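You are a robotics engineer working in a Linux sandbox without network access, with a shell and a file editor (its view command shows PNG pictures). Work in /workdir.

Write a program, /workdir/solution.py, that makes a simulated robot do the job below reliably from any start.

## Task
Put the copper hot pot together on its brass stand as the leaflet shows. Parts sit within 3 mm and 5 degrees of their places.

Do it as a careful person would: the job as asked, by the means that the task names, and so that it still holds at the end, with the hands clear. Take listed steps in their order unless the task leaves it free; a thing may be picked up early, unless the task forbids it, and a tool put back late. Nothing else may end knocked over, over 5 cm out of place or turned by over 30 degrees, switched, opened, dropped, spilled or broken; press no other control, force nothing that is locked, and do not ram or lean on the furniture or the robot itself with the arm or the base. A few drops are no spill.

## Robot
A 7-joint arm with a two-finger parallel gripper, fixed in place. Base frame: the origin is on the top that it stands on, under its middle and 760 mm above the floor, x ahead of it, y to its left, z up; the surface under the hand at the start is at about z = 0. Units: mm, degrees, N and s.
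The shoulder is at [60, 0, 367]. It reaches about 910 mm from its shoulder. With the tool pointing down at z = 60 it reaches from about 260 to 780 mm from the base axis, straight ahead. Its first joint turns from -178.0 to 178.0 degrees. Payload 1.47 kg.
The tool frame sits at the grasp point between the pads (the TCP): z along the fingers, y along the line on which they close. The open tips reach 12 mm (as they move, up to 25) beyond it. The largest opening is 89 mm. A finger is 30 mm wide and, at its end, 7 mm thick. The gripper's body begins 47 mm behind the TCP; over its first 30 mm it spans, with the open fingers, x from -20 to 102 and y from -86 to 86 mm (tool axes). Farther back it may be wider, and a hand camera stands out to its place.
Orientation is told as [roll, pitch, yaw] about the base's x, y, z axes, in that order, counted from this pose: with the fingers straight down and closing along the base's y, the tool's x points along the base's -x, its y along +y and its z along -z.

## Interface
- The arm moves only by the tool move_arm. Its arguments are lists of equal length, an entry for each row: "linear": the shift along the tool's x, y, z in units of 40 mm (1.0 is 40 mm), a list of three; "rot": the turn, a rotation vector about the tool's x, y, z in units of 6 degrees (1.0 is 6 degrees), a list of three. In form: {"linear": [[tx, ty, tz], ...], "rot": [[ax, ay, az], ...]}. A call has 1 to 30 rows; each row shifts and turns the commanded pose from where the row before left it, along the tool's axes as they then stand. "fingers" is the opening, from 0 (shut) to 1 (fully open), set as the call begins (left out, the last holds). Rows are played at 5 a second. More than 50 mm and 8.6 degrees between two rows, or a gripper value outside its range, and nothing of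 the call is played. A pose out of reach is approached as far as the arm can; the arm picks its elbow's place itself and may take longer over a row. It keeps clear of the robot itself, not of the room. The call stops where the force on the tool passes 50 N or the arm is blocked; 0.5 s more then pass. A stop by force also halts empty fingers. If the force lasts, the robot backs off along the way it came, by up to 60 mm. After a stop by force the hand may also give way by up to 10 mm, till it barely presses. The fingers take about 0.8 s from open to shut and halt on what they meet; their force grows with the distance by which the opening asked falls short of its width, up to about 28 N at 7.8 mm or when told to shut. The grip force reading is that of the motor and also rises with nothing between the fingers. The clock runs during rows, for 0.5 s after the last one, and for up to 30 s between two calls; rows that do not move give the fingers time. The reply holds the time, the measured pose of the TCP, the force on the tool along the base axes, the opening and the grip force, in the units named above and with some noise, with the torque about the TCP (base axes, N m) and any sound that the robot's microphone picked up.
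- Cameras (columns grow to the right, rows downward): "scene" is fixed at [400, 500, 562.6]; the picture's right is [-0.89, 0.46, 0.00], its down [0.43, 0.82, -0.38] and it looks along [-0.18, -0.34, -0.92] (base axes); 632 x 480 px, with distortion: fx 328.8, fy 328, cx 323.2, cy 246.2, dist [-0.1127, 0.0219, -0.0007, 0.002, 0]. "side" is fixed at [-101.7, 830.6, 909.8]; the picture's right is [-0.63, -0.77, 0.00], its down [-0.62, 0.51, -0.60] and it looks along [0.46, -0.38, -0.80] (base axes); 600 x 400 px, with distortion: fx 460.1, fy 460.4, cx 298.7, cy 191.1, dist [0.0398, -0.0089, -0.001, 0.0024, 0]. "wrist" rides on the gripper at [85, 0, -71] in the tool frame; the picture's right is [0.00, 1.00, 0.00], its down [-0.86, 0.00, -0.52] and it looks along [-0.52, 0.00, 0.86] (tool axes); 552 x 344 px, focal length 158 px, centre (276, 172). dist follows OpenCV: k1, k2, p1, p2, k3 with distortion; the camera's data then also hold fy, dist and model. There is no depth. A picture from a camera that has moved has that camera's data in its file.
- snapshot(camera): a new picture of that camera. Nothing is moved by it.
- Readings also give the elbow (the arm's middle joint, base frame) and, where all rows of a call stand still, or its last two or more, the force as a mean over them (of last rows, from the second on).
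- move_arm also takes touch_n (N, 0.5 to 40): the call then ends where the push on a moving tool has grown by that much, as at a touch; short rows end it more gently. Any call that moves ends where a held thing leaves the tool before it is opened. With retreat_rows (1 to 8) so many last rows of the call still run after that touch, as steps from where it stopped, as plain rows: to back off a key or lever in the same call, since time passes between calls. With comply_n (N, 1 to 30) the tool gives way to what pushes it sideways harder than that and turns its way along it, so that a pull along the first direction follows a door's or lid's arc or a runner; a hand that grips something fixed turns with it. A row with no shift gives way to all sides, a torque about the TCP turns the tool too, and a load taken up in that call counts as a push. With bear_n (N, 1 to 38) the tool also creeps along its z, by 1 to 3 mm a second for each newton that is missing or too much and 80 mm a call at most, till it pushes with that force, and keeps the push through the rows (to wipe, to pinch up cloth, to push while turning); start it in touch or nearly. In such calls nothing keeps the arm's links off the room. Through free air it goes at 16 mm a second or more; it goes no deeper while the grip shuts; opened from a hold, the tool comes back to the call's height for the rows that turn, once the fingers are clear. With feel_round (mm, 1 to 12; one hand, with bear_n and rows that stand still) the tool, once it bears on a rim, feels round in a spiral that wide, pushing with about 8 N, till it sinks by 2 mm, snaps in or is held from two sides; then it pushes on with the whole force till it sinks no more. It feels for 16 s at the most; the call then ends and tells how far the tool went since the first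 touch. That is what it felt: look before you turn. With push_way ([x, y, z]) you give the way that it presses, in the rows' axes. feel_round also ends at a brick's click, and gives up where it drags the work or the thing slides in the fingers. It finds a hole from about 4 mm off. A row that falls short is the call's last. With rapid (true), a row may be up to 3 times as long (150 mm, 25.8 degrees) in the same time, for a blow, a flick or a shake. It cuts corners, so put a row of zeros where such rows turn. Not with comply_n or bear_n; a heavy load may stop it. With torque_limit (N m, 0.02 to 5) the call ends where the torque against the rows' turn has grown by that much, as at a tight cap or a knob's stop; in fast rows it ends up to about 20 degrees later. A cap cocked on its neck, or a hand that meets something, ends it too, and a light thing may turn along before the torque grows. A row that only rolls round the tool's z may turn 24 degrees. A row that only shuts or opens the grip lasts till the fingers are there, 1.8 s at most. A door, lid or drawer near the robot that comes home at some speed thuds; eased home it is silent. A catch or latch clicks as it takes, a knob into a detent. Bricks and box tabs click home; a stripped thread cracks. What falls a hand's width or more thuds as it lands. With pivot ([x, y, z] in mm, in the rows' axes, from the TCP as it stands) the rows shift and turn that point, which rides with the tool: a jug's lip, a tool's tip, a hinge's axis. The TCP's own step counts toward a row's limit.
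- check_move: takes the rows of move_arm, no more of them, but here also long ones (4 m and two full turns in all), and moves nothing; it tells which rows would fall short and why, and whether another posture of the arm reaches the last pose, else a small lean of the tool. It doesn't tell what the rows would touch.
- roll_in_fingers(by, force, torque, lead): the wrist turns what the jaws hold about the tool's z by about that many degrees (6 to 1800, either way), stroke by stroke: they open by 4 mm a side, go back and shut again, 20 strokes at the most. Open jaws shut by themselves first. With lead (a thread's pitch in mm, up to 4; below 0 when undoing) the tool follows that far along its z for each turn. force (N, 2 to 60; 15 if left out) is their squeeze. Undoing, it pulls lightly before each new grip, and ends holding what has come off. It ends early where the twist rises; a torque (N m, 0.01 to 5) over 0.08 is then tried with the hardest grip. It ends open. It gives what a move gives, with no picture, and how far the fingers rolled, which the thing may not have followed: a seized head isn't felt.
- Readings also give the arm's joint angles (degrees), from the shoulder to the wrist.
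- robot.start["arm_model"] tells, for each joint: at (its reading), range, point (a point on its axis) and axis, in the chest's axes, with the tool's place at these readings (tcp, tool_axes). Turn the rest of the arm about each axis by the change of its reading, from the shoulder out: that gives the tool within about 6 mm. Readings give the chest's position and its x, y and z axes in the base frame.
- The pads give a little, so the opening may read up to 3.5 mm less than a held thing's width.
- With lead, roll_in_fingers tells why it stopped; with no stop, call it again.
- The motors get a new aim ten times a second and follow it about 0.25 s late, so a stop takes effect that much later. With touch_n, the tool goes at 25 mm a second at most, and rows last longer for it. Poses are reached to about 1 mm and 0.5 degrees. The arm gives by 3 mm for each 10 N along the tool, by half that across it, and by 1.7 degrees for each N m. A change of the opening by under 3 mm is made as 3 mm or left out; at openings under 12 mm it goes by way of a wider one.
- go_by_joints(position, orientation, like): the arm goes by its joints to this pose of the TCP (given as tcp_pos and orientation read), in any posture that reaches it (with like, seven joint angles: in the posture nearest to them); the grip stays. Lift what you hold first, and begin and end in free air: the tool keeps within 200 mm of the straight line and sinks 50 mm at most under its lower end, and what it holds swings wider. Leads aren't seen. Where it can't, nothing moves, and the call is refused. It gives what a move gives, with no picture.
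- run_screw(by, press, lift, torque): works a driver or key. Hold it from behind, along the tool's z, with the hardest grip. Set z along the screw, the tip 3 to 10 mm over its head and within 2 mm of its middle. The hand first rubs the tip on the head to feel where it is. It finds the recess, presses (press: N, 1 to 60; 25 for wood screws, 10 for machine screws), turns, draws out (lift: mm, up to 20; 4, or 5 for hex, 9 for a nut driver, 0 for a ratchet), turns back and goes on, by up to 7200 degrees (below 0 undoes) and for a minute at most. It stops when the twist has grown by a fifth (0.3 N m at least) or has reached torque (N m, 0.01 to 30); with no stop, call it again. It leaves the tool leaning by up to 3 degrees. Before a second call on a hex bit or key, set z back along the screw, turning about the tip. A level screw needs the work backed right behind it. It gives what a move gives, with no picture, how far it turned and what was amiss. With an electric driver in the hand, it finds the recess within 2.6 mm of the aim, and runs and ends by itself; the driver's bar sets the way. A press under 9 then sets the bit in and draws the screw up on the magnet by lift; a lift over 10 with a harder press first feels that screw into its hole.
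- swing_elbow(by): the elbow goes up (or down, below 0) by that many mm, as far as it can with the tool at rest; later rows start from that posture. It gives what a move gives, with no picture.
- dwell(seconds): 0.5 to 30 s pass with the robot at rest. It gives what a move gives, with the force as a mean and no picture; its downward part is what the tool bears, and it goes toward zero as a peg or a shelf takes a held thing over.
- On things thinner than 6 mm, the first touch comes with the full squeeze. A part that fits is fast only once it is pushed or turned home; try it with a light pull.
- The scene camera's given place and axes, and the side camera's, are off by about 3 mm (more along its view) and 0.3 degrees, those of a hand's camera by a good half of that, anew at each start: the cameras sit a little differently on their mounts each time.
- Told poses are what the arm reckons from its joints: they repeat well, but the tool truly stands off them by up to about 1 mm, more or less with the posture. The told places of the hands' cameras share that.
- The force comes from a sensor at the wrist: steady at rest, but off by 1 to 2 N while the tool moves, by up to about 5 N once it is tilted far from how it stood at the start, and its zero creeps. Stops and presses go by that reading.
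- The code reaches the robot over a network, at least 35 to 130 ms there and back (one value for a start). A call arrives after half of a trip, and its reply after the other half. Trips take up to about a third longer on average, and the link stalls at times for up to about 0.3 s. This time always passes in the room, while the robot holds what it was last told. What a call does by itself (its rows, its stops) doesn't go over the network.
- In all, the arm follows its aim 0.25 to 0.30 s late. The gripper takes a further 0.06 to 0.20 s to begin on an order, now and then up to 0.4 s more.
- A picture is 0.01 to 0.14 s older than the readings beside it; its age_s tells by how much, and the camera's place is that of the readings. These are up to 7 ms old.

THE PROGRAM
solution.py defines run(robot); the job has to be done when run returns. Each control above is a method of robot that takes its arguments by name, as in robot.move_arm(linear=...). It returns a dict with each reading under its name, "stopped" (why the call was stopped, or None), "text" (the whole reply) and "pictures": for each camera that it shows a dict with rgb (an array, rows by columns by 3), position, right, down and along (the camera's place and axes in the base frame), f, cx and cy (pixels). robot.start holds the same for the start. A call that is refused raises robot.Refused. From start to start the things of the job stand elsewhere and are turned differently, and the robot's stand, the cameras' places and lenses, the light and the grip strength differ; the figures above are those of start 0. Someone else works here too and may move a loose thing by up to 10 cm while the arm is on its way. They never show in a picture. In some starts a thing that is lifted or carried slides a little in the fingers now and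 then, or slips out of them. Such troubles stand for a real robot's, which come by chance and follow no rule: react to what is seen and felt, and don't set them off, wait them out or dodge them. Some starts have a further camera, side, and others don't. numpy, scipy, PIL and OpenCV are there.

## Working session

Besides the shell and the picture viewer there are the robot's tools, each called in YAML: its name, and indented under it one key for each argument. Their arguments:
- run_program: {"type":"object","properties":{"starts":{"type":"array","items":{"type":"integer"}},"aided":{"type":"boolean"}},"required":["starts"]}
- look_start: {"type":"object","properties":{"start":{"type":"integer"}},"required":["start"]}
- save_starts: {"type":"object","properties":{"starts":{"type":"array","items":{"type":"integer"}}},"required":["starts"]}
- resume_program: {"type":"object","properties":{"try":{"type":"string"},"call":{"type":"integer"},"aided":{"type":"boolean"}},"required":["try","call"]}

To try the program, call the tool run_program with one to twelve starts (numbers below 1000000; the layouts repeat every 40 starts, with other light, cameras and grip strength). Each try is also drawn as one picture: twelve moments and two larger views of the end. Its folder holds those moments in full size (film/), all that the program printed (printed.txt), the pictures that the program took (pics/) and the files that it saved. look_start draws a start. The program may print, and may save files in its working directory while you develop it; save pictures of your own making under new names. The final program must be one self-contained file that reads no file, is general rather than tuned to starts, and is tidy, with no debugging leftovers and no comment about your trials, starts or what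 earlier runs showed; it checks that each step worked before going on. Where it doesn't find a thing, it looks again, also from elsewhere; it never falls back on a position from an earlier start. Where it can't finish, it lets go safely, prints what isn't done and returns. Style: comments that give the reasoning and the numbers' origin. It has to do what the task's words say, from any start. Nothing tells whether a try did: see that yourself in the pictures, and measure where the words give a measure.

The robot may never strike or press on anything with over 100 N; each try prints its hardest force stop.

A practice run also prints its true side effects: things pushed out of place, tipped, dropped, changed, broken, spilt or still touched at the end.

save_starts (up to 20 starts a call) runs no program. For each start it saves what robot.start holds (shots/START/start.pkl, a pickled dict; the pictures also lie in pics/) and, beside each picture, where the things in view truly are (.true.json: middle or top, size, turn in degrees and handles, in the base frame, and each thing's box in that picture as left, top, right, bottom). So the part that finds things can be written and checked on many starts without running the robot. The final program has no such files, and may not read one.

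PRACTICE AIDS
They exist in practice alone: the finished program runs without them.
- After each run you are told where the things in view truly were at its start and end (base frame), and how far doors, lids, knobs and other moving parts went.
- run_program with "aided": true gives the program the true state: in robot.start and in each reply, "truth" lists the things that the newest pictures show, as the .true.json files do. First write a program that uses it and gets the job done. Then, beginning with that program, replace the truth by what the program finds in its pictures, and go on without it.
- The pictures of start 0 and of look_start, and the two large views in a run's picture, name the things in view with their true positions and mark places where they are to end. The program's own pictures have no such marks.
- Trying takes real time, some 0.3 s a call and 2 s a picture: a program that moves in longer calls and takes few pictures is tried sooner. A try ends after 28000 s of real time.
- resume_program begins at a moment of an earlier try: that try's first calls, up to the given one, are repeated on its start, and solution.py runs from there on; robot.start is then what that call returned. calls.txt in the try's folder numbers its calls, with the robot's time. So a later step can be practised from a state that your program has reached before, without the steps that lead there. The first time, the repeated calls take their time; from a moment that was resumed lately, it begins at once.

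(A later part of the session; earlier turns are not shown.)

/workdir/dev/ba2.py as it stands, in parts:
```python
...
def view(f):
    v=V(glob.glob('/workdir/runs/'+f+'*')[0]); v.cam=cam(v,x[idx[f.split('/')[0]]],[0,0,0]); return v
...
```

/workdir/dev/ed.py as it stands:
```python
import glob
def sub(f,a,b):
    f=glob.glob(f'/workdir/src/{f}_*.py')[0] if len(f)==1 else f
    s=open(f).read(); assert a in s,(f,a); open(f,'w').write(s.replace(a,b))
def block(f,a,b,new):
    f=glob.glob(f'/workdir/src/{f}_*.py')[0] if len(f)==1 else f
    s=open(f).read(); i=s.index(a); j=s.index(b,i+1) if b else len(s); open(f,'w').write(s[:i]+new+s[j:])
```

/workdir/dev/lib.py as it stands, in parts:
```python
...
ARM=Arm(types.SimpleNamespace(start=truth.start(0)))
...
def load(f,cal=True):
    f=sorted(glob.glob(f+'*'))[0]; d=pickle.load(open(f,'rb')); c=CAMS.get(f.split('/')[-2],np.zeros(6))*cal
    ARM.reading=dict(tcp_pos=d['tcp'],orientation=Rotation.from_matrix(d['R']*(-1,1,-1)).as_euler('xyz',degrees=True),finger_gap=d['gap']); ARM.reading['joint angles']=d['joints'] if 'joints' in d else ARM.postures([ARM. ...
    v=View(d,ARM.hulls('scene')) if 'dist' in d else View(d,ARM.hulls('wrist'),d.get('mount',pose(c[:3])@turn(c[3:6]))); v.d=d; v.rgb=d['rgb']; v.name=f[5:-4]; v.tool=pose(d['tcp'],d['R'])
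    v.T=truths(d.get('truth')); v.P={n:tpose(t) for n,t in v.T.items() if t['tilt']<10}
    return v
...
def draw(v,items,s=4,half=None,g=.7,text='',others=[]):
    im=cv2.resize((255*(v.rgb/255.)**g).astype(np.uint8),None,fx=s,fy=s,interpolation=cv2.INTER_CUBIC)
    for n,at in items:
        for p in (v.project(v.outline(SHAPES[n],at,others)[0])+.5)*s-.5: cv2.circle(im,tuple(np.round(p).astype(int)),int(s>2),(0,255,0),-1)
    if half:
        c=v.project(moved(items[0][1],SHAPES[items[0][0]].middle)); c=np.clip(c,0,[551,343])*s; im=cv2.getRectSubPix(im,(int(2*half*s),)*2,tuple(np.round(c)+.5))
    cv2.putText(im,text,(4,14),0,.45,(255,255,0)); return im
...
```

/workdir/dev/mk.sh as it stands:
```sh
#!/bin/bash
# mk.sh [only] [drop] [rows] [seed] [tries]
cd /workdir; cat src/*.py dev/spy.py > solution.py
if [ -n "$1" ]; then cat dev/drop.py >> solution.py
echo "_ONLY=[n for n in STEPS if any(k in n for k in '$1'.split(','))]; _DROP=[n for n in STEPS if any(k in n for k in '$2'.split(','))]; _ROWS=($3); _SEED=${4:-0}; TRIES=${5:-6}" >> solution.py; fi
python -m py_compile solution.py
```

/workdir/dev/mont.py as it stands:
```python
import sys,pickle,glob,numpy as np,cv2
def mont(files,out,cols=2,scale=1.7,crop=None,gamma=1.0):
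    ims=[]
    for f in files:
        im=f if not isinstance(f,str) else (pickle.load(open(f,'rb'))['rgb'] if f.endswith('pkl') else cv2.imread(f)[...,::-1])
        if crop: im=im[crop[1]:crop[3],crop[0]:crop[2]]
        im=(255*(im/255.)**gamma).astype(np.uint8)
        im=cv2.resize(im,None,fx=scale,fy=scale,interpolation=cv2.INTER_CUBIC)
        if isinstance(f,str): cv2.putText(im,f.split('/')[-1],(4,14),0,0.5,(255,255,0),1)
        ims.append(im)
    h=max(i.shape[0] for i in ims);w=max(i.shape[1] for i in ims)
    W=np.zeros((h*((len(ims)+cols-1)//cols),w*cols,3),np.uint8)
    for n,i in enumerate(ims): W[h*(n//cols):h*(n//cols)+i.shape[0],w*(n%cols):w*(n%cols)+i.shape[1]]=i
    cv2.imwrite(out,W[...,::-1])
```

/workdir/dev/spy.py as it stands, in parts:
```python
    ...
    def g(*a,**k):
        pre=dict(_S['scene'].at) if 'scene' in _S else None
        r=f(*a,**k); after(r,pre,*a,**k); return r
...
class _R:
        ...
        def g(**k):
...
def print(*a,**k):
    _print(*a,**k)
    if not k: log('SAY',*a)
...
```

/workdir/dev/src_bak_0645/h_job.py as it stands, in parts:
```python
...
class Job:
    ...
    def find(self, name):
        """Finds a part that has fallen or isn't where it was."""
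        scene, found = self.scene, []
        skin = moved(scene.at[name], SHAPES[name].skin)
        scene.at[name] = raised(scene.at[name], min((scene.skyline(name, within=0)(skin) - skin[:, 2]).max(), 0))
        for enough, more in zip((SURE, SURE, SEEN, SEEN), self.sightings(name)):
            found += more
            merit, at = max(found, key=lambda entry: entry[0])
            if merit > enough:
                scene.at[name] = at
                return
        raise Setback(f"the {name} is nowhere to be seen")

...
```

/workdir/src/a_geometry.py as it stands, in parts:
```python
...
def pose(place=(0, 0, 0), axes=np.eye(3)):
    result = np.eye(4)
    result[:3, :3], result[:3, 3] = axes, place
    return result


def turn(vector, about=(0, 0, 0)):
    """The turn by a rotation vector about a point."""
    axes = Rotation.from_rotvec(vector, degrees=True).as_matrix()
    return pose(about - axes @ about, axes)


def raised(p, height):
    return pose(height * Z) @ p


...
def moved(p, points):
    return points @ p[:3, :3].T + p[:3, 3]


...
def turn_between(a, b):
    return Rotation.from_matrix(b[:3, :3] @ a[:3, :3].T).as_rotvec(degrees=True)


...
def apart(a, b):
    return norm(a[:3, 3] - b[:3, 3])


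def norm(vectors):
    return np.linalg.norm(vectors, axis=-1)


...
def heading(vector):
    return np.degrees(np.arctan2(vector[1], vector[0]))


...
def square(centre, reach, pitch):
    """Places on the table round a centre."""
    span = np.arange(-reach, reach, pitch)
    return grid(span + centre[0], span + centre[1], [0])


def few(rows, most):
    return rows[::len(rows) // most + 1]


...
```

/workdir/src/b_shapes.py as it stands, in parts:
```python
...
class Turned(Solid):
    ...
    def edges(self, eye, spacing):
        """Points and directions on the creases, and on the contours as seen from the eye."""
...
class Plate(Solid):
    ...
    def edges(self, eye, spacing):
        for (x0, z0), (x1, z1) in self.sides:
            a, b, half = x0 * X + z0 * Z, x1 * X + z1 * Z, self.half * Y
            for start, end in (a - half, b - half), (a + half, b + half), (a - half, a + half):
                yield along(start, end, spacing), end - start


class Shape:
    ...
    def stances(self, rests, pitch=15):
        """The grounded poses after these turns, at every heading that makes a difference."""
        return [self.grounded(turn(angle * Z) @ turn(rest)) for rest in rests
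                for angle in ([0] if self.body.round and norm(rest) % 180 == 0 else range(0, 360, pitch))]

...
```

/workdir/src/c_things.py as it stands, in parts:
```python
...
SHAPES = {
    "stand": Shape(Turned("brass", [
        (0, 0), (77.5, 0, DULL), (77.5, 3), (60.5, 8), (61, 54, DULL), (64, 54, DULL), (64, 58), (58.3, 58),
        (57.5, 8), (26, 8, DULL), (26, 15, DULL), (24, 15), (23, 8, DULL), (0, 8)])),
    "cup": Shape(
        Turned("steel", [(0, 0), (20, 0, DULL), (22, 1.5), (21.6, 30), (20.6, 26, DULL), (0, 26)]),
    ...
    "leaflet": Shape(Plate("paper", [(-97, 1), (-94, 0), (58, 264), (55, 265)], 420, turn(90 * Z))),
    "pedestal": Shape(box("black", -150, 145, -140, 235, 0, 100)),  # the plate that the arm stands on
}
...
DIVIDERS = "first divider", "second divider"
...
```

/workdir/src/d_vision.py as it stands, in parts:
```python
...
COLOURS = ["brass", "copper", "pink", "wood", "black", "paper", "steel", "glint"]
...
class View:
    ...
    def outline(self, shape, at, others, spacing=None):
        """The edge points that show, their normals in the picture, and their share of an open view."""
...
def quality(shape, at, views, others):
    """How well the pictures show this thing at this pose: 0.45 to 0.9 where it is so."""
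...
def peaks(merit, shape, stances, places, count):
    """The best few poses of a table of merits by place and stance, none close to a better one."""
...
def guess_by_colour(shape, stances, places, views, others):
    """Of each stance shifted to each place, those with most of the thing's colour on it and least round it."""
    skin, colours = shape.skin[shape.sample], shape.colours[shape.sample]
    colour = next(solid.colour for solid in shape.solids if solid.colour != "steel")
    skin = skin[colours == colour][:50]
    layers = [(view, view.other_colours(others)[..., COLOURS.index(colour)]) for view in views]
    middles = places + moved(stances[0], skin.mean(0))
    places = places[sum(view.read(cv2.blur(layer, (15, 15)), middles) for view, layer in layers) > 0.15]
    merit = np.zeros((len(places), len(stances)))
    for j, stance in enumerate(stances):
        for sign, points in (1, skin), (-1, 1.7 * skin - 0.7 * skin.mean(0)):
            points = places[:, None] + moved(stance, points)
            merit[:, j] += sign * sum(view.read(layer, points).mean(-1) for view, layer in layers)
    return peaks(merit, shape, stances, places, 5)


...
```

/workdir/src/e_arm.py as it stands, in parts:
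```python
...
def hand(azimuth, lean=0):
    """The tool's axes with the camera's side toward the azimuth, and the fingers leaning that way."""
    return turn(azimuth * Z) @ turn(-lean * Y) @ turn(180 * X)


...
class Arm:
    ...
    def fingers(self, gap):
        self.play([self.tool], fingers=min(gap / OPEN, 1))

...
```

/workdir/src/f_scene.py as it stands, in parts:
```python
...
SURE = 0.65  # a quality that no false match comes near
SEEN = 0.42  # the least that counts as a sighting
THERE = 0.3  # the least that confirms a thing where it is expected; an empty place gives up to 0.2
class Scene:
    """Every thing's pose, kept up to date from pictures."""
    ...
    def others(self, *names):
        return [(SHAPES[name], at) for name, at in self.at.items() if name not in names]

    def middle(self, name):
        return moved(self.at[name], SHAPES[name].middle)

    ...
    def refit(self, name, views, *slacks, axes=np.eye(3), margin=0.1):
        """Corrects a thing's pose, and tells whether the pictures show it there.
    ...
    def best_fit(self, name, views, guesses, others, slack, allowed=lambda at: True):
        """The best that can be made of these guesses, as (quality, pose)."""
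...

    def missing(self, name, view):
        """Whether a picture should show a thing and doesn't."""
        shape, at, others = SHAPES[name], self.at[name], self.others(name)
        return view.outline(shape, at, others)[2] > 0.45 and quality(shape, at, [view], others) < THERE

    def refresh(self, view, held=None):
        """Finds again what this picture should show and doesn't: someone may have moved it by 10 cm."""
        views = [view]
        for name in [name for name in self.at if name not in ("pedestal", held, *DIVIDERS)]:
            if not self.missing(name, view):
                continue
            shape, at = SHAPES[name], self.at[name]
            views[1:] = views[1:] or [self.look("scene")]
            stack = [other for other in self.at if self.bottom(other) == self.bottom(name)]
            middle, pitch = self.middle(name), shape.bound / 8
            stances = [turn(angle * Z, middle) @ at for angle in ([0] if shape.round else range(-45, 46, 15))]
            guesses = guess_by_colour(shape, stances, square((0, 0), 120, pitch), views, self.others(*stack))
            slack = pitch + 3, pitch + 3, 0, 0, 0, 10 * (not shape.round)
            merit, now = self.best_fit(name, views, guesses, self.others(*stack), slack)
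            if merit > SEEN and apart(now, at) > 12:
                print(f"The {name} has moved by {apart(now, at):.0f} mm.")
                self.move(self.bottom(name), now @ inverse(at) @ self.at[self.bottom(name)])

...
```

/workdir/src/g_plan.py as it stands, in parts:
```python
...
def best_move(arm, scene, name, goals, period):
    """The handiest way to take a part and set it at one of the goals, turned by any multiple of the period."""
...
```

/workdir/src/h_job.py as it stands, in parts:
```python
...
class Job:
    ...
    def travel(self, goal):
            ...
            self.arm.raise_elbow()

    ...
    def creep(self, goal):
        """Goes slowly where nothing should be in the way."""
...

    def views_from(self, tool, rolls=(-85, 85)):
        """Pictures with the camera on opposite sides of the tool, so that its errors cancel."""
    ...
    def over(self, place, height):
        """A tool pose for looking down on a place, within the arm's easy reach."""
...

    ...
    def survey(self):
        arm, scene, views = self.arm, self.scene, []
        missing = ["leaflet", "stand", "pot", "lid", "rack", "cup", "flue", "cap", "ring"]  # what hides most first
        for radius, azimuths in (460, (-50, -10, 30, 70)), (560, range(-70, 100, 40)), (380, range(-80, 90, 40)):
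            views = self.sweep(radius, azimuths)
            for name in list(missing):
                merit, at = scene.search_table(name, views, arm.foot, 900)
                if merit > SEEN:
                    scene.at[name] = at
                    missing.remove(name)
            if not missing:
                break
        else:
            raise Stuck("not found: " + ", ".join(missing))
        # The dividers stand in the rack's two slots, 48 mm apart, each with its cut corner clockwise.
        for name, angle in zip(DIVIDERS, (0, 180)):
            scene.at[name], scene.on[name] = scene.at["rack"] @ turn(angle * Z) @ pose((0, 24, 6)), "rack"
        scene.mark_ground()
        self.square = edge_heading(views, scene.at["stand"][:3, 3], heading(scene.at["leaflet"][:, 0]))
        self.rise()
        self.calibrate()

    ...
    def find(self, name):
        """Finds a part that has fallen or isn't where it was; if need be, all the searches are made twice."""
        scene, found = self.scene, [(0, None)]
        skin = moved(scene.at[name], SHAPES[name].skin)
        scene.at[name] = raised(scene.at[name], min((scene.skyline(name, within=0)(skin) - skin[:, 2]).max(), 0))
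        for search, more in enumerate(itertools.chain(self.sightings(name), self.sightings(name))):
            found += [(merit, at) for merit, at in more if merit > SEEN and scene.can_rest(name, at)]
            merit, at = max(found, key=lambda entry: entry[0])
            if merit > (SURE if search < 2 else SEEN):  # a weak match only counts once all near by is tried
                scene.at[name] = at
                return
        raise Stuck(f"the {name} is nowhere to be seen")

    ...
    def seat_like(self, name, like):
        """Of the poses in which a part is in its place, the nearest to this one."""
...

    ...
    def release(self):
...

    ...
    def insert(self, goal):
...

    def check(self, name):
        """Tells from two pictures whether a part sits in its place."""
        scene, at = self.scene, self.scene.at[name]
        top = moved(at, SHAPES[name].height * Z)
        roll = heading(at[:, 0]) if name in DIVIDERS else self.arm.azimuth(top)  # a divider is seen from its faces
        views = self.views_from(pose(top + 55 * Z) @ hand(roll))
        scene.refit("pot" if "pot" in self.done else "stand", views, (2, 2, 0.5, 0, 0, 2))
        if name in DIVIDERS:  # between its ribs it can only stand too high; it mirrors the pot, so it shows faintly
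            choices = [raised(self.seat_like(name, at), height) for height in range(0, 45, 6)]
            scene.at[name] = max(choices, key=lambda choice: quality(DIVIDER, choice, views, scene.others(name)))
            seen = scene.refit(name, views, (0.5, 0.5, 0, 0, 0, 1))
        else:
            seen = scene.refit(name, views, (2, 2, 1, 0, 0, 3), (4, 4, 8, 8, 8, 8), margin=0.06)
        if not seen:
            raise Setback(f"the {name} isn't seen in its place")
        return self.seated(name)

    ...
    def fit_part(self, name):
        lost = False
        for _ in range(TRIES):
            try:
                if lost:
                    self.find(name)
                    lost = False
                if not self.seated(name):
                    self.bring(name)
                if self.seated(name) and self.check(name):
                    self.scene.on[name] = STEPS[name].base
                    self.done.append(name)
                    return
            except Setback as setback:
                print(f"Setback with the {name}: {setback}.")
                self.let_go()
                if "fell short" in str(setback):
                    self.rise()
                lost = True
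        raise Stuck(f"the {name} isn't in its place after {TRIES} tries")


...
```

```bash
cd /workdir; cat dev/truth.py | head -30; cat > /tmp/v.py <<'EOF'
import sys; sys.path.insert(0,'/workdir/dev')
from lib import *
vs=[load(f'runs/027_start39/v_{k:03d}') for k in range(0,17)]
L=[v.T['leaflet'] for v in vs if 'leaflet' in v.T]; print(L[:1]); 
at=pose(np.r_[L[0]['centre'][:2],0])@turn(L[0]['yaw']*Z)
print([round(quality(SHAPES['leaflet'],at,[v],[]),2) for v in vs]); print([round(v.outline(SHAPES['leaflet'],at,[])[2],2) for v in vs])
mont([cv2.resize(draw(v,[('leaflet',at)],1,text=v.name),(552,344)) for v in [vs[i] for i in (0,1,2,4)]],'/tmp/m.png',2,1)
EOF
python /tmp/v.py
```

```text
import json,glob,pickle,numpy as np
def things(i):
    T={}
    for f in sorted(glob.glob(f'/workdir/shots/{i}/pics/*.true.json')):
        for t in json.load(open(f))['things']:
            T[(t['name'],tuple(t['centre']))]=t
    return list(T.values())
def start(i): return pickle.load(open(f'/workdir/shots/{i}/start.pkl','rb'))
SHORT={'steel fuel cup':'cup','black flame ring':'ring','copper chimney pot':'pot','steel divider':'div','copper ring lid':'lid','brass flue':'flue','damper cap':'cap','brass burner stand':'stand','leaflet':'leaf','divider rack':'rack'}
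[{'name': 'leaflet', 'centre': [-107.0, -383.0, 133.0], 'size': [420.0, 193.0, 265.0], 'yaw': 99.0, 'tilt': 0, 'foot_top_z': [0.0, 265.0]}]
[np.float64(0.67), 0.0, 0.0, 0.0, np.float64(0.44), 0.0, 0.0, 0.0, 0.0, np.float64(0.83), np.float64(0.41), np.float64(0.67), np.float64(0.53), 0.0, 0.0, 0.0, np.float64(0.39)]
[np.float64(0.38), np.float64(0.1), np.float64(0.0), np.float64(0.0), np.float64(0.26), np.float64(0.0), np.float64(0.0), np.float64(0.0), np.float64(0.18), np.float64(0.58), np.float64(0.24), np.float64(0.81), np.float64(0.31), np.float64(0.12), np.float64(0.0), np.float64(0.0), np.float64(0.23)]
```

View /tmp/m.png

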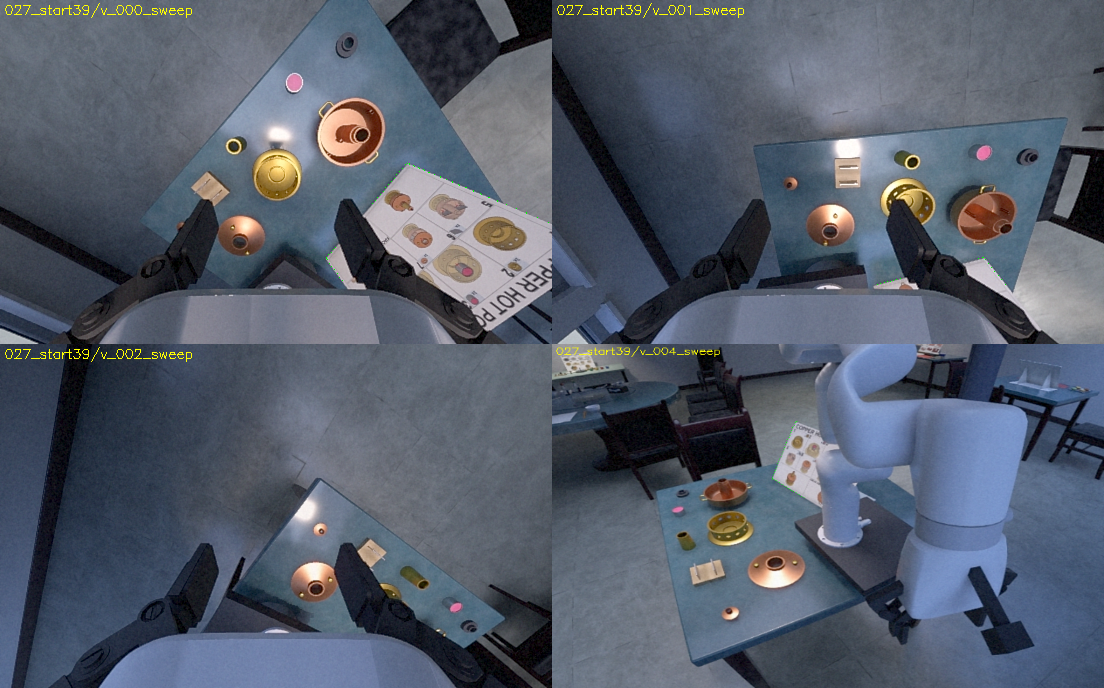

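```bash
cd /workdir; cat > /tmp/v.py <<'EOF'
import sys; sys.path.insert(0,'/workdir/dev')
from lib import *
vs=[load(f'runs/027_start39/v_{k:03d}') for k in range(0,17)]
ims=[]
for i in 0,1,4,9,11,12:
    v=vs[i]; l=v.colours[...,COLOURS.index('paper')]*v.open
    im=v.rgb.copy(); im[...,0]=np.maximum(im[...,0]*.5,255*l); im[...,1:]//=2; ims.append(cv2.resize(im,(414,258)))
mont(ims,'/tmp/m.png',3,1)
sh=SHAPES['leaflet']; o=[(SHAPES['pedestal'],pose())]
for V in vs[:5],vs[5:11],vs[11:]:
    print([(g[:2,3].round(),round(heading(g[:,0]))) for g in guess_by_colour(sh,sh.stances([0*X]),square(ARM.foot,900,sh.bound/8),V,o)])
EOF
python /tmp/v.py
```

```text
[(array([ -53., -507.]), 15), (array([ -53., -507.]), 60), (array([ -86., -671.]), 90), (array([  45., -441.]), -135), (array([-119., -605.]), 45)]
[(array([ -86., -507.]), 15), (array([ -20., -638.]), 120), (array([  12., -638.]), 0), (array([ -86., -572.]), 60), (array([  12., -605.]), -165)]
[(array([ -53., -507.]), 15), (array([ -53., -539.]), 75), (array([ -20., -441.]), 165), (array([ -20., -441.]), -120), (array([ -20., -441.]), -45)]
```

View /tmp/m.png

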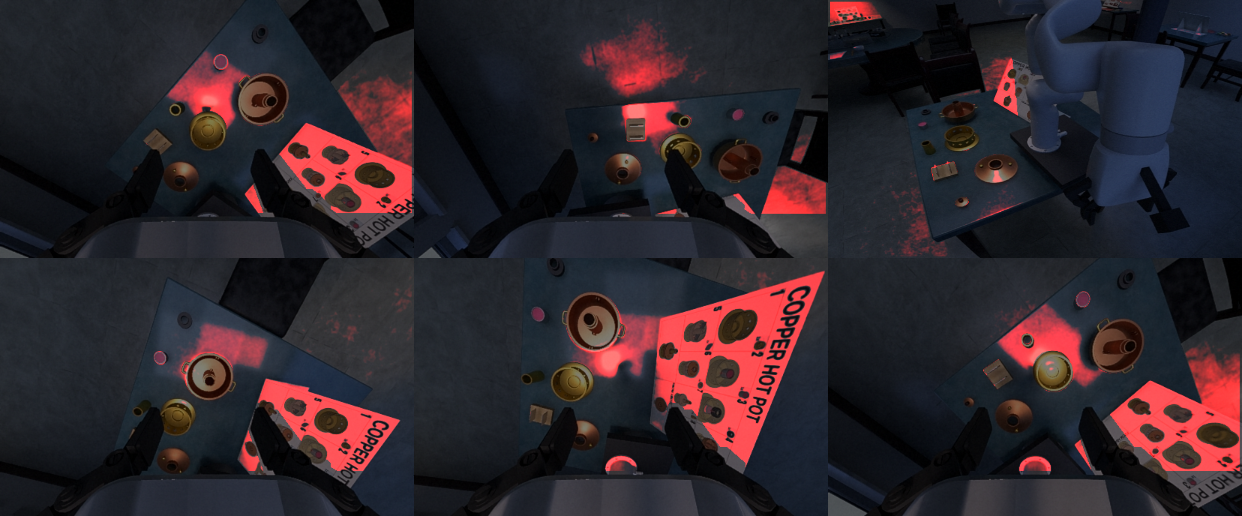

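```bash
cd /workdir; ls runs/*/v_000_s*.pkl | sed 's/.*start//; s/\/.*//' | sort -n | uniq | tr '\n' ' '; cat > /tmp/e9.py <<'EOF'
import sys; sys.path.insert(0,'/workdir/dev')
from ed import *
sub('d','''    skin = skin[colours == colour][:50]
''','''    skin, sizes = skin[colours == colour][:50], (1, 1.7)
    if colour == "paper":  # drawings cover much of the sheet, so it is told by its white margin
        skin, sizes = few(shape.edges(pose(), Z, 30)[0], 50), (0.88, 1.15)
''')
sub('d','''        for sign, points in (1, skin), (-1, 1.7 * skin - 0.7 * skin.mean(0)):
            points = places[:, None] + moved(stance, points)
''','''        for sign, size in zip((1, -1), sizes):
            points = places[:, None] + moved(stance, size * skin + (1 - size) * skin.mean(0))
''')
EOF
python /tmp/e9.py; cat > dev/t9.py <<'EOF'
from lib import *
seen=set(); sh=SHAPES['leaflet']; o=[(SHAPES['pedestal'],pose())]
for f in sorted(glob.glob(f'runs/{sys.argv[1]}/v_000_s*.pkl'))[::-1]:
    R=f.split('/')[1]; k=int(R.split('start')[1])
    if k in seen: continue
    seen.add(k)
    for rg in [range(5)]+([range(5,11),range(11,17)] if R=='027_start39' else []):
        V=[load(f'runs/{R}/v_{i:03d}',False) for i in rg]
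        L=[v.T['leaflet'] for v in V if 'leaflet' in v.T]
        if not L: continue
        at=pose(np.r_[L[0]['centre'][:2],0])@turn(L[0]['yaw']*Z); t=time.time()
        G=guess_by_colour(sh,sh.stances([0*X]),square(ARM.foot,900,sh.bound/8),V,o)
        s=Scene(ARM); q,p=s.best_fit('leaflet',V,G,o,(51,51,0,0,0,10))
        print(R,round(q,2),round(apart(p,at)),round(norm(turn_between(p,at))),[(round(apart(g,at)),round(norm(turn_between(g,at)))) for g in G[:3]],round(time.time()-t))
EOF
python dev/t9.py '0[12]*'
```

```text
0 1 2 3 4 7 8 9 10 11 12 13 14 15 16 17 18 19 20 21 22 23 24 25 26 27 28 29 30 31 32 33 34 35 36 37 38 39 027_start39 0.86 4 0 [(157, 69), (197, 6), (143, 54)] 2
027_start38 0.59 4 1 [(16, 8), (133, 112), (59, 157)] 2
027_start37 0.83 5 0 [(18, 2), (174, 2), (101, 137)] 1
026_start36 0.71 4 1 [(24, 4), (149, 41), (215, 4)] 1
026_start34 0.78 4 1 [(14, 1), (176, 1), (85, 121)] 1
026_start33 0.83 8 0 [(15, 6), (186, 6), (207, 84)] 1
026_start32 0.73 5 1 [(13, 2), (131, 2), (152, 152)] 1
026_start30 0.7 9 0 [(10, 2), (165, 2), (65, 107)] 1
025_start35 0.72 4 1 [(15, 3), (133, 132), (258, 57)] 1
025_start31 0.78 4 1 [(28, 1), (51, 136), (213, 1)] 1
025_start29 0.91 5 1 [(8, 10), (166, 5), (37, 125)] 1
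025_start28 0.79 5 1 [(11, 2), (195, 2), (141, 118)] 0
025_start26 0.75 5 0 [(5, 3), (188, 3), (165, 42)] 1
023_start23 0.85 5 1 [(36, 6), (212, 6), (116, 96)] 1
023_start20 0.59 6 0 [(19, 6), (274, 24), (186, 36)] 2
023_start16 0.85 8 1 [(15, 11), (153, 4), (78, 109)] 1
023_start15 0.58 4 1 [(5, 3), (130, 3), (97, 42)] 2
020_start25 0.85 5 1 [(20, 1), (203, 1), (171, 44)] 1
020_start22 0.71 7 0 [(9, 8), (138, 97), (289, 22)] 1
020_start21 0.69 5 2 [(9, 4), (191, 4), (139, 41)] 1
020_start19 0.53 4 0 [(20, 11), (120, 4), (73, 101)] 2
020_start18 0.73 4 0 [(9, 6), (209, 9), (39, 144)] 1
020_start17 0.85 9 0 [(12, 2), (168, 2), (112, 178)] 1
019_start9 0.63 15 3 [(18, 4), (149, 11), (151, 56)] 2
019_start3 0.73 8 1 [(6, 3), (188, 3), (163, 93)] 1
019_start27 0.7 5 1 [(14, 10), (147, 5), (22, 125)] 1
019_start24 0.86 6 0 [(4, 2), (134, 2), (35, 163)] 1
019_start13 0.85 6 0 [(24, 5), (141, 20), (156, 80)] 1
019_start10 0.83 5 0 [(23, 5), (173, 50), (207, 5)] 1
018_start0 0.66 5 1 [(15, 3), (171, 42), (188, 12)] 1
013_start8 0.84 11 0 [(138, 1), (10, 1), (75, 104)] 1
013_start7 0.68 4 1 [(15, 1), (209, 1), (165, 44)] 1
013_start4 0.62 5 1 [(16, 6), (128, 99), (19, 174)] 2
013_start14 0.83 4 0 [(13, 7), (35, 143), (151, 38)] 1
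013_start12 0.81 5 0 [(11, 4), (178, 11), (125, 101)] 1
013_start1 0.76 6 1 [(22, 3), (204, 3), (250, 48)] 1
```

```bash
cd /workdir; cat > /tmp/e10.py <<'EOF'
import sys; sys.path.insert(0,'/workdir/dev')
from ed import *
sub('d','return peaks(merit, shape, stances, places, 5)','return peaks(merit, shape, stances, places, 8)')
block('h','        for radius, azimuths in (460','            views = self.sweep','''        for radius, azimuths, enough in ((460, range(-65, 80, 45), 0.5), (380, range(-80, 90, 40), 0.5),
                                         (560, range(-70, 100, 40), SEEN)):  # a weak match is the last resort
''')
sub('h','''                if merit > SEEN:
                    scene.at[name] = at
                    missing''','''                if merit > enough:
                    scene.at[name] = at
                    missing''')
sub('h','''            merit, at = max(found, key=lambda entry: entry[0])
            if merit > (SURE if search < 2 else SEEN):  # a weak match only counts once all near by is tried
''','''            merit, at = max(found, key=lambda entry: entry[0] - apart(entry[1], scene.at[name]) / 3000, default=(0, None))
            if merit > (SURE if search < 2 else SEEN):  # a weak match only counts once all near by is tried
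''')
sub('h','scene, found = self.scene, [(0, None)]','scene, found = self.scene, []')
sub('h','''            seen = scene.refit(name, views, (0.5, 0.5, 0, 0, 0, 1))
''','''            seen = scene.refit(name, views, (0.5, 0.5, 0, 0, 0, 1)) or self.feel_for(name)
''')
sub('h','''    def check(self, name):''','''    def feel_for(self, name):
        """Tells whether the fingers find a divider in its slot."""
        arm, scene = self.arm, self.scene
        scene.at[name] = slot = self.seat_like(name, scene.at[name])
        move = best_move(arm, scene, name, [slot], 360)
        if move.hold is None:
            return False
        self.travel(raised(slot @ move.hold, 50))
        self.creep(slot @ move.hold)
        arm.fingers(0)
        there = arm.holding
        self.release()
        return there

    def check(self, name):''')
sub('h','''        views = self.views_from(pose(top + 55 * Z) @ hand(roll))
        scene.refit("pot" if "pot" in self.done else "stand", views, (2, 2, 0.5, 0, 0, 2))
''','''        views = self.review(pose(top + 55 * Z) @ hand(roll))
''')
sub('h','''    def feel_for(self, name):''','''    def review(self, tool):
        """Takes two pictures of the work, and corrects by them where it stands."""
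        views = self.views_from(tool)
        self.scene.refit("pot" if "pot" in self.done else "stand", views, (2, 2, 0.5, 0, 0, 2))
        return views

    def feel_for(self, name):''')
sub('h','''                if lost:
                    self.find(name)
                    lost = False
''','''                if lost:
                    self.find(name)
                    self.review(self.over(self.scene.middle("stand"), 110))  # the work may have been knocked
                    lost = False
''')
block('f','    def missing(self','            shape, at = SHAPES[name], self.at[name]\n            views[1:]','''    def shows(self, name, view):
        return quality(SHAPES[name], self.at[name], [view], self.others(name)) > THERE

    def missing(self, name, view):
        """Whether a picture should show a thing and doesn't."""
        return view.outline(SHAPES[name], self.at[name], self.others(name))[2] > 0.45 and not self.shows(name, view)

    def refresh(self, view, held=None):
        """Finds again what this picture should show and doesn't: someone may have moved it by 10 cm."""
        views = [view]
        for name in [name for name in self.at if name not in ("pedestal", held, *DIVIDERS)]:
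            if not self.missing(name, view) or (name in self.on and self.shows(self.on[name], view)):
                continue
''')
EOF
python /tmp/e10.py; dev/mk.sh
```

```text
(no output)
```

run_program:
  starts: [79,45,46,77,78,66,75,42,51,44]
  aided: true

```text
start 79: the program ran to its end; ended at 946 s after 350 calls; force stops 0; side effects: none; picture: runs/028_start79/film.png
truly, at the start (base frame, mm): steel fuel cup middle [429.0, -513.0, 15.0], turned -40.0 degrees; black flame ring middle [386.0, -665.0, 10.0], turned 12.0 degrees; copper chimney pot middle [238.0, -510.0, 56.0], turned 88.0 degrees; steel divider middle [457.0, -129.0, 27.0], turned -98.0 degrees; steel divider middle [409.0, -123.0, 27.0], turned 82.0 degrees; copper ring lid middle [253.0, -41.0, 19.0], turned 153.0 degrees; brass flue middle [449.0, -295.0, 33.0], turned -124.0 degrees; damper cap middle [429.0, 55.0, 15.0], turned -150.0 degrees; leaflet middle [-107.0, -383.0, 133.0], turned 99.0 degrees; brass burner stand middle [304.0, -296.0, 29.0], turned 85.0 degrees
truly, at the end (base frame, mm): steel fuel cup middle [304.0, -295.0, 23.0], turned -30.0 degrees; black flame ring middle [303.0, -295.0, 40.0], turned 23.0 degrees; copper chimney pot middle [303.0, -296.0, 106.0], turned 85.0 degrees; steel divider middle [308.0, -246.0, 83.0], turned 85.0 degrees; steel divider middle [299.0, -345.0, 83.0], turned -96.0 degrees; copper ring lid middle [303.0, -297.0, 123.0], turned 86.0 degrees; brass flue middle [303.0, -296.0, 183.0], turned -176.0 degrees; damper cap middle [303.0, -296.0, 223.0], turned 18.0 degrees; brass burner stand middle [304.0, -296.0, 29.0], turned 85.0 degrees; divider rack middle [432.0, -126.0, 9.0], turned 83.0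 degrees
Setback with the pot: the held thing left the tool.
Setback with the cap: the held thing left the tool.
The hot pot is put together.

start 45: the program ran to its end; ended at 1343 s after 530 calls; force stops 0; side effects: none; picture: runs/028_start45/film.png
truly, at the start (base frame, mm): steel fuel cup middle [691.0, 89.0, 15.0], turned -31.0 degrees; black flame ring middle [745.0, 10.0, 10.0], turned -52.0 degrees; copper chimney pot middle [739.0, -189.0, 56.0], turned -50.0 degrees; steel divider middle [526.0, 233.0, 27.0], turned -45.0 degrees; steel divider middle [492.0, 199.0, 27.0], turned 135.0 degrees; copper ring lid middle [320.0, 274.0, 19.0], turned -114.0 degrees; brass flue middle [620.0, 184.0, 33.0], turned -106.0 degrees; damper cap middle [438.0, 404.0, 15.0], turned 154.0 degrees; divider rack middle [509.0, 216.0, 9.0], turned 135.0 degrees; brass burner stand middle [530.0, 41.0, 29.0], turned 130.0 degrees
truly, at the end (base frame, mm): steel fuel cup middle [531.0, 41.0, 23.0], turned -36.0 degrees; black flame ring middle [532.0, 41.0, 40.0], turned -57.0 degrees; copper chimney pot middle [531.0, 40.0, 106.0], turned -51.0 degrees; steel divider middle [499.0, 78.0, 83.0], turned 129.0 degrees; steel divider middle [563.0, 1.0, 83.0], turned -51.0 degrees; copper ring lid middle [531.0, 40.0, 123.0], turned 129.0 degrees; brass flue middle [531.0, 40.0, 183.0], turned -158.0 degrees; damper cap middle [532.0, 40.0, 223.0], turned 118.0 degrees; brass burner stand middle [530.0, 41.0, 29.0], turned 130.0 degrees; divider rack middle [508.0, 214.0, 9.0], turned 136.0 degrees
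The pot has slid by 7 mm in the fingers.
Setback with the first divider: the held thing left the tool.
Setback with the first divider: the arm fell short.
Setback with the first divider: the held thing left the tool.
Setback with the first divider: the arm fell short.
The lid has slid by 2 mm in the fingers.
Setback with the cap: the held thing left the tool.
Setback with the cap: the held thing left the tool.
The hot pot is put together.

start 46: the program ran to its end; ended at 610 s after 259 calls; force stops 0; side effects: none; picture: runs/028_start46/film.png
truly, at the start (base frame, mm): steel fuel cup middle [639.0, 155.0, 15.0], turned -96.0 degrees; black flame ring middle [775.0, -32.0, 10.0], turned 140.0 degrees; copper chimney pot middle [692.0, -197.0, 56.0], turned 109.0 degrees; steel divider middle [583.0, 228.0, 27.0], turned -52.0 degrees; steel divider middle [545.0, 198.0, 27.0], turned 128.0 degrees; copper ring lid middle [347.0, 188.0, 19.0], turned 140.0 degrees; brass flue middle [267.0, 299.0, 33.0], turned -26.0 degrees; damper cap middle [500.0, 292.0, 15.0], turned 42.0 degrees; leaflet middle [352.0, -287.0, 133.0], turned 135.0 degrees; brass burner stand middle [530.0, 41.0, 29.0], turned 130.0 degrees; divider rack middle [564.0, 213.0, 9.0], turned 128.0 degrees
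truly, at the end (base frame, mm): steel fuel cup middle [531.0, 42.0, 23.0], turned -18.0 degrees; black flame ring middle [532.0, 42.0, 40.0], turned 150.0 degrees; copper chimney pot middle [530.0, 42.0, 106.0], turned 131.0 degrees; steel divider middle [498.0, 81.0, 83.0], turned 131.0 degrees; steel divider middle [564.0, 4.0, 83.0], turned -50.0 degrees; copper ring lid middle [530.0, 43.0, 123.0], turned 130.0 degrees; brass flue middle [531.0, 43.0, 183.0], turned -75.0 degrees; damper cap middle [531.0, 42.0, 223.0], turned 23.0 degrees; brass burner stand middle [530.0, 41.0, 29.0], turned 130.0 degrees; divider rack middle [563.0, 213.0, 9.0], turned 128.0 degrees
Setback with the cup: the held thing left the tool.
The flue has slid by 1 mm in the fingers.
The hot pot is put together.

start 77: the program ran to its end; ended at 695 s after 311 calls; force stops 0; side effects: none; picture: runs/028_start77/film.png
truly, at the start (base frame, mm): steel fuel cup middle [758.0, 137.0, 15.0], turned -124.0 degrees; black flame ring middle [886.0, 25.0, 10.0], turned -90.0 degrees; copper chimney pot middle [776.0, -109.0, 56.0], turned 147.0 degrees; steel divider middle [598.0, 290.0, 27.0], turned -77.0 degrees; steel divider middle [552.0, 279.0, 27.0], turned 103.0 degrees; copper ring lid middle [366.0, 167.0, 19.0], turned 154.0 degrees; brass flue middle [349.0, 396.0, 33.0], turned -101.0 degrees; damper cap middle [466.0, 368.0, 15.0], turned 150.0 degrees; divider rack middle [575.0, 285.0, 9.0], turned 103.0 degrees
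truly, at the end (base frame, mm): steel fuel cup middle [602.0, 112.0, 23.0], turned -134.0 degrees; black flame ring middle [602.0, 113.0, 40.0], turned 40.0 degrees; copper chimney pot middle [602.0, 112.0, 106.0], turned 131.0 degrees; steel divider middle [634.0, 75.0, 83.0], turned -49.0 degrees; steel divider middle [570.0, 150.0, 83.0], turned 131.0 degrees; copper ring lid middle [602.0, 113.0, 123.0], turned 131.0 degrees; brass flue middle [602.0, 113.0, 183.0], turned -151.0 degrees; damper cap middle [602.0, 114.0, 223.0], turned 121.0 degrees; brass burner stand middle [601.0, 112.0, 29.0], turned 130.0 degrees; divider rack middle [576.0, 285.0, 9.0], turned 103.0 degrees
The lid has slid by 4 mm in the fingers.
Setback with the cap: the held thing left the tool.
The hot pot is put together.

start 78: the program ran to its end; ended at 672 s after 306 calls; force stops 0; side effects: none; picture: runs/028_start78/film.png
truly, at the start (base frame, mm): steel fuel cup middle [351.0, 326.0, 15.0], turned 11.0 degrees; black flame ring middle [533.0, 597.0, 10.0], turned -97.0 degrees; copper chimney pot middle [618.0, 436.0, 56.0], turned -78.0 degrees; steel divider middle [245.0, 681.0, 27.0], turned -14.0 degrees; steel divider middle [233.0, 634.0, 27.0], turned 166.0 degrees; copper ring lid middle [50.0, 474.0, 19.0], turned -148.0 degrees; brass flue middle [215.0, 395.0, 33.0], turned 25.0 degrees; damper cap middle [98.0, 671.0, 15.0], turned -76.0 degrees; leaflet middle [471.0, 133.0, 133.0], turned 172.0 degrees
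truly, at the end (base frame, mm): steel fuel cup middle [347.0, 503.0, 23.0], turned 21.0 degrees; black flame ring middle [347.0, 503.0, 40.0], turned -88.0 degrees; copper chimney pot middle [346.0, 504.0, 106.0], turned -6.0 degrees; steel divider middle [296.0, 509.0, 83.0], turned 174.0 degrees; steel divider middle [397.0, 499.0, 83.0], turned -6.0 degrees; copper ring lid middle [347.0, 504.0, 123.0], turned 175.0 degrees; brass flue middle [347.0, 504.0, 183.0], turned -12.0 degrees; damper cap middle [347.0, 505.0, 223.0], turned -101.0 degrees; brass burner stand middle [346.0, 504.0, 29.0], turned 175.0 degrees; divider rack middle [238.0, 656.0, 9.0], turned 166.0 degrees
The pot has slid by 1 mm in the fingers.
The lid has slid by 3 mm in the fingers.
The flue has slid by 1 mm in the fingers.
Setback with the cap: the held thing left the tool.
The hot pot is put together.

start 66: the program ran to its end; ended at 550 s after 235 calls; force stops 0; side effects: none; picture: runs/028_start66/film.png
truly, at the start (base frame, mm): steel fuel cup middle [746.0, 39.0, 15.0], turned -51.0 degrees; black flame ring middle [808.0, -91.0, 10.0], turned -153.0 degrees; copper chimney pot middle [637.0, -165.0, 56.0], turned 53.0 degrees; steel divider middle [494.0, 270.0, 27.0], turned -69.0 degrees; steel divider middle [449.0, 253.0, 27.0], turned 111.0 degrees; copper ring lid middle [311.0, 130.0, 19.0], turned 131.0 degrees; brass flue middle [388.0, 450.0, 33.0], turned -99.0 degrees; damper cap middle [601.0, 211.0, 15.0], turned 42.0 degrees; divider rack middle [472.0, 262.0, 9.0], turned 111.0 degrees; brass burner stand middle [530.0, 41.0, 29.0], turned 130.0 degrees
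truly, at the end (base frame, mm): steel fuel cup middle [530.0, 42.0, 23.0], turned -42.0 degrees; black flame ring middle [530.0, 42.0, 40.0], turned -144.0 degrees; copper chimney pot middle [531.0, 41.0, 106.0], turned 130.0 degrees; steel divider middle [499.0, 78.0, 83.0], turned 130.0 degrees; steel divider middle [563.0, 3.0, 83.0], turned -51.0 degrees; copper ring lid middle [531.0, 40.0, 123.0], turned 130.0 degrees; brass flue middle [531.0, 41.0, 183.0], turned -149.0 degrees; damper cap middle [530.0, 40.0, 223.0], turned 37.0 degrees; brass burner stand middle [530.0, 41.0, 29.0], turned 130.0 degrees; leaflet middle [404.0, -243.0, 133.0], turned 132.0 degrees; divider rack middle [472.0, 262.0, 9.0], turned 111.0 degrees
The cup has slid by 1 mm in the fingers.
The pot has slid by 1 mm in the fingers.
The flue has slid by 1 mm in the fingers.
The hot pot is put together.

start 75: the program ran to its end; ended at 482 s after 210 calls; force stops 0; side effects: none; picture: runs/028_start75/film.png
truly, at the start (base frame, mm): steel fuel cup middle [714.0, 27.0, 15.0], turned -167.0 degrees; black flame ring middle [644.0, -63.0, 10.0], turned -47.0 degrees; copper chimney pot middle [711.0, -241.0, 56.0], turned -55.0 degrees; steel divider middle [529.0, 251.0, 27.0], turned -66.0 degrees; steel divider middle [486.0, 231.0, 27.0], turned 114.0 degrees; copper ring lid middle [233.0, 104.0, 19.0], turned 28.0 degrees; brass flue middle [406.0, 339.0, 33.0], turned -143.0 degrees; damper cap middle [614.0, 193.0, 15.0], turned -82.0 degrees; divider rack middle [507.0, 241.0, 9.0], turned 114.0 degrees
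truly, at the end (base frame, mm): steel fuel cup middle [531.0, 41.0, 23.0], turned -157.0 degrees; black flame ring middle [531.0, 41.0, 40.0], turned -67.0 degrees; copper chimney pot middle [530.0, 41.0, 106.0], turned -50.0 degrees; steel divider middle [562.0, 2.0, 83.0], turned -50.0 degrees; steel divider middle [498.0, 80.0, 83.0], turned 129.0 degrees; copper ring lid middle [531.0, 40.0, 123.0], turned -51.0 degrees; brass flue middle [531.0, 41.0, 183.0], turned -178.0 degrees; damper cap middle [531.0, 42.0, 223.0], turned -101.0 degrees; brass burner stand middle [530.0, 41.0, 29.0], turned 130.0 degrees; divider rack middle [506.0, 240.0, 9.0], turned 115.0 degrees
The hot pot is put together.

start 42: the program ran to its end; ended at 669 s after 308 calls; force stops 0; side effects: none; picture: runs/028_start42/film.png
truly, at the start (base frame, mm): steel fuel cup middle [439.0, -570.0, 15.0], turned 93.0 degrees; black flame ring middle [399.0, -443.0, 10.0], turned 36.0 degrees; copper chimney pot middle [260.0, -587.0, 56.0], turned 85.0 degrees; steel divider middle [470.0, -177.0, 27.0], turned -109.0 degrees; steel divider middle [424.0, -161.0, 27.0], turned 71.0 degrees; copper ring lid middle [256.0, -89.0, 19.0], turned -97.0 degrees; brass flue middle [436.0, -273.0, 33.0], turned -162.0 degrees; damper cap middle [486.0, -31.0, 15.0], turned 116.0 degrees; divider rack middle [447.0, -169.0, 9.0], turned 71.0 degrees; brass burner stand middle [304.0, -296.0, 29.0], turned 85.0 degrees
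truly, at the end (base frame, mm): steel fuel cup middle [305.0, -296.0, 23.0], turned 103.0 degrees; black flame ring middle [305.0, -296.0, 40.0], turned 46.0 degrees; copper chimney pot middle [304.0, -295.0, 106.0], turned 81.0 degrees; steel divider middle [312.0, -245.0, 83.0], turned 81.0 degrees; steel divider middle [296.0, -344.0, 83.0], turned -99.0 degrees; copper ring lid middle [303.0, -294.0, 123.0], turned -97.0 degrees; brass flue middle [304.0, -296.0, 183.0], turned 143.0 degrees; damper cap middle [304.0, -297.0, 223.0], turned 59.0 degrees; brass burner stand middle [304.0, -296.0, 29.0], turned 85.0 degrees; divider rack middle [445.0, -168.0, 9.0], turned 71.0 degrees
Setback with the lid: the lid isn't between the fingers.
The hot pot is put together.

start 51: the program ran to its end; ended at 495 s after 205 calls; force stops 0; side effects: none; picture: runs/028_start51/film.png
truly, at the start (base frame, mm): steel fuel cup middle [457.0, -435.0, 15.0], turned 108.0 degrees; black flame ring middle [491.0, -560.0, 10.0], turned 102.0 degrees; copper chimney pot middle [297.0, -553.0, 56.0], turned -92.0 degrees; steel divider middle [464.0, -142.0, 27.0], turned -96.0 degrees; steel divider middle [417.0, -137.0, 27.0], turned 84.0 degrees; copper ring lid middle [347.0, 47.0, 19.0], turned 81.0 degrees; brass flue middle [499.0, 47.0, 33.0], turned -59.0 degrees; damper cap middle [305.0, -113.0, 15.0], turned -91.0 degrees; divider rack middle [440.0, -140.0, 9.0], turned 84.0 degrees; brass burner stand middle [354.0, -296.0, 29.0], turned 85.0 degrees
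truly, at the end (base frame, mm): steel fuel cup middle [354.0, -296.0, 23.0], turned 104.0 degrees; black flame ring middle [354.0, -296.0, 40.0], turned 126.0 degrees; copper chimney pot middle [355.0, -296.0, 106.0], turned -96.0 degrees; steel divider middle [361.0, -246.0, 83.0], turned 84.0 degrees; steel divider middle [350.0, -345.0, 83.0], turned -96.0 degrees; copper ring lid middle [355.0, -296.0, 123.0], turned 83.0 degrees; brass flue middle [355.0, -296.0, 183.0], turned -111.0 degrees; damper cap middle [355.0, -295.0, 223.0], turned -110.0 degrees; brass burner stand middle [354.0, -296.0, 29.0], turned 85.0 degrees; divider rack middle [441.0, -140.0, 9.0], turned 84.0 degrees; leaflet middle [11.0, -407.0, 133.0], turned 71.0 degrees
The hot pot is put together.

start 44: the program ran to its end; ended at 1424 s after 573 calls; force stops 0; side effects: none; picture: runs/028_start44/film.png
truly, at the start (base frame, mm): steel fuel cup middle [373.0, 643.0, 15.0], turned -68.0 degrees; black flame ring middle [546.0, 638.0, 10.0], turned 74.0 degrees; copper chimney pot middle [603.0, 433.0, 56.0], turned -175.0 degrees; steel divider middle [215.0, 680.0, 27.0], turned 10.0 degrees; steel divider middle [224.0, 632.0, 27.0], turned -170.0 degrees; copper ring lid middle [29.0, 413.0, 19.0], turned -155.0 degrees; brass flue middle [74.0, 595.0, 33.0], turned -148.0 degrees; damper cap middle [247.0, 360.0, 15.0], turned 107.0 degrees; divider rack middle [220.0, 656.0, 9.0], turned -170.0 degrees
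truly, at the end (base frame, mm): steel fuel cup middle [346.0, 488.0, 23.0], turned -97.0 degrees; black flame ring middle [346.0, 488.0, 40.0], turned 83.0 degrees; copper chimney pot middle [345.0, 488.0, 106.0], turned 174.0 degrees; steel divider middle [295.0, 494.0, 83.0], turned 174.0 degrees; steel divider middle [395.0, 484.0, 83.0], turned -6.0 degrees; copper ring lid middle [346.0, 489.0, 123.0], turned 173.0 degrees; brass flue middle [345.0, 488.0, 183.0], turned 175.0 degrees; damper cap middle [344.0, 487.0, 223.0], turned -179.0 degrees; brass burner stand middle [346.0, 488.0, 29.0], turned 173.0 degrees; divider rack middle [219.0, 657.0, 9.0], turned -170.0 degrees; leaflet middle [424.0, 177.0, 133.0], turned -171.0 degrees
Setback with the cup: the held thing left the tool.
Setback with the cup: the arm fell short.
The stand has moved by 16 mm.
Setback with the cup: the held thing left the tool.
The ring has slid by 5 mm in the fingers.
The cap has slid by 3 mm in the fingers.
The hot pot is put together.
```

```bash
cd /workdir && wc -l src/*.py && cat dev/mk.sh && cat dev/rl.sh && ls runs | tail -15
```

```text
  107 src/a_geometry.py
  137 src/b_shapes.py
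  133 src/c_things.py
  278 src/d_vision.py
  142 src/e_arm.py
  146 src/f_scene.py
  182 src/g_plan.py
  427 src/h_job.py
 1552 total
#!/bin/bash
# mk.sh [only] [drop] [rows] [seed] [tries]
cd /workdir; cat src/*.py dev/spy.py > solution.py
if [ -n "$1" ]; then cat dev/drop.py >> solution.py
echo "_ONLY=[n for n in STEPS if any(k in n for k in '$1'.split(','))]; _DROP=[n for n in STEPS if any(k in n for k in '$2'.split(','))]; _ROWS=($3); _SEED=${4:-0}; TRIES=${5:-6}" >> solution.py; fi
python -m py_compile solution.py
#!/bin/bash
for f in /workdir/runs/$1/log.txt; do echo == $f; grep -E "INJECT|FIND|right|drag|STOP|CHECK|SAY Set|felt" $f | sed -e 's/np.float64//g; s/the commanded pose is now the measured one//; s/ divider//g' | cut -c1-190; done
026_start34
026_start36
027_start37
027_start38
027_start39
028_start42
028_start44
028_start45
028_start46
028_start51
028_start66
028_start75
028_start77
028_start78
028_start79
```

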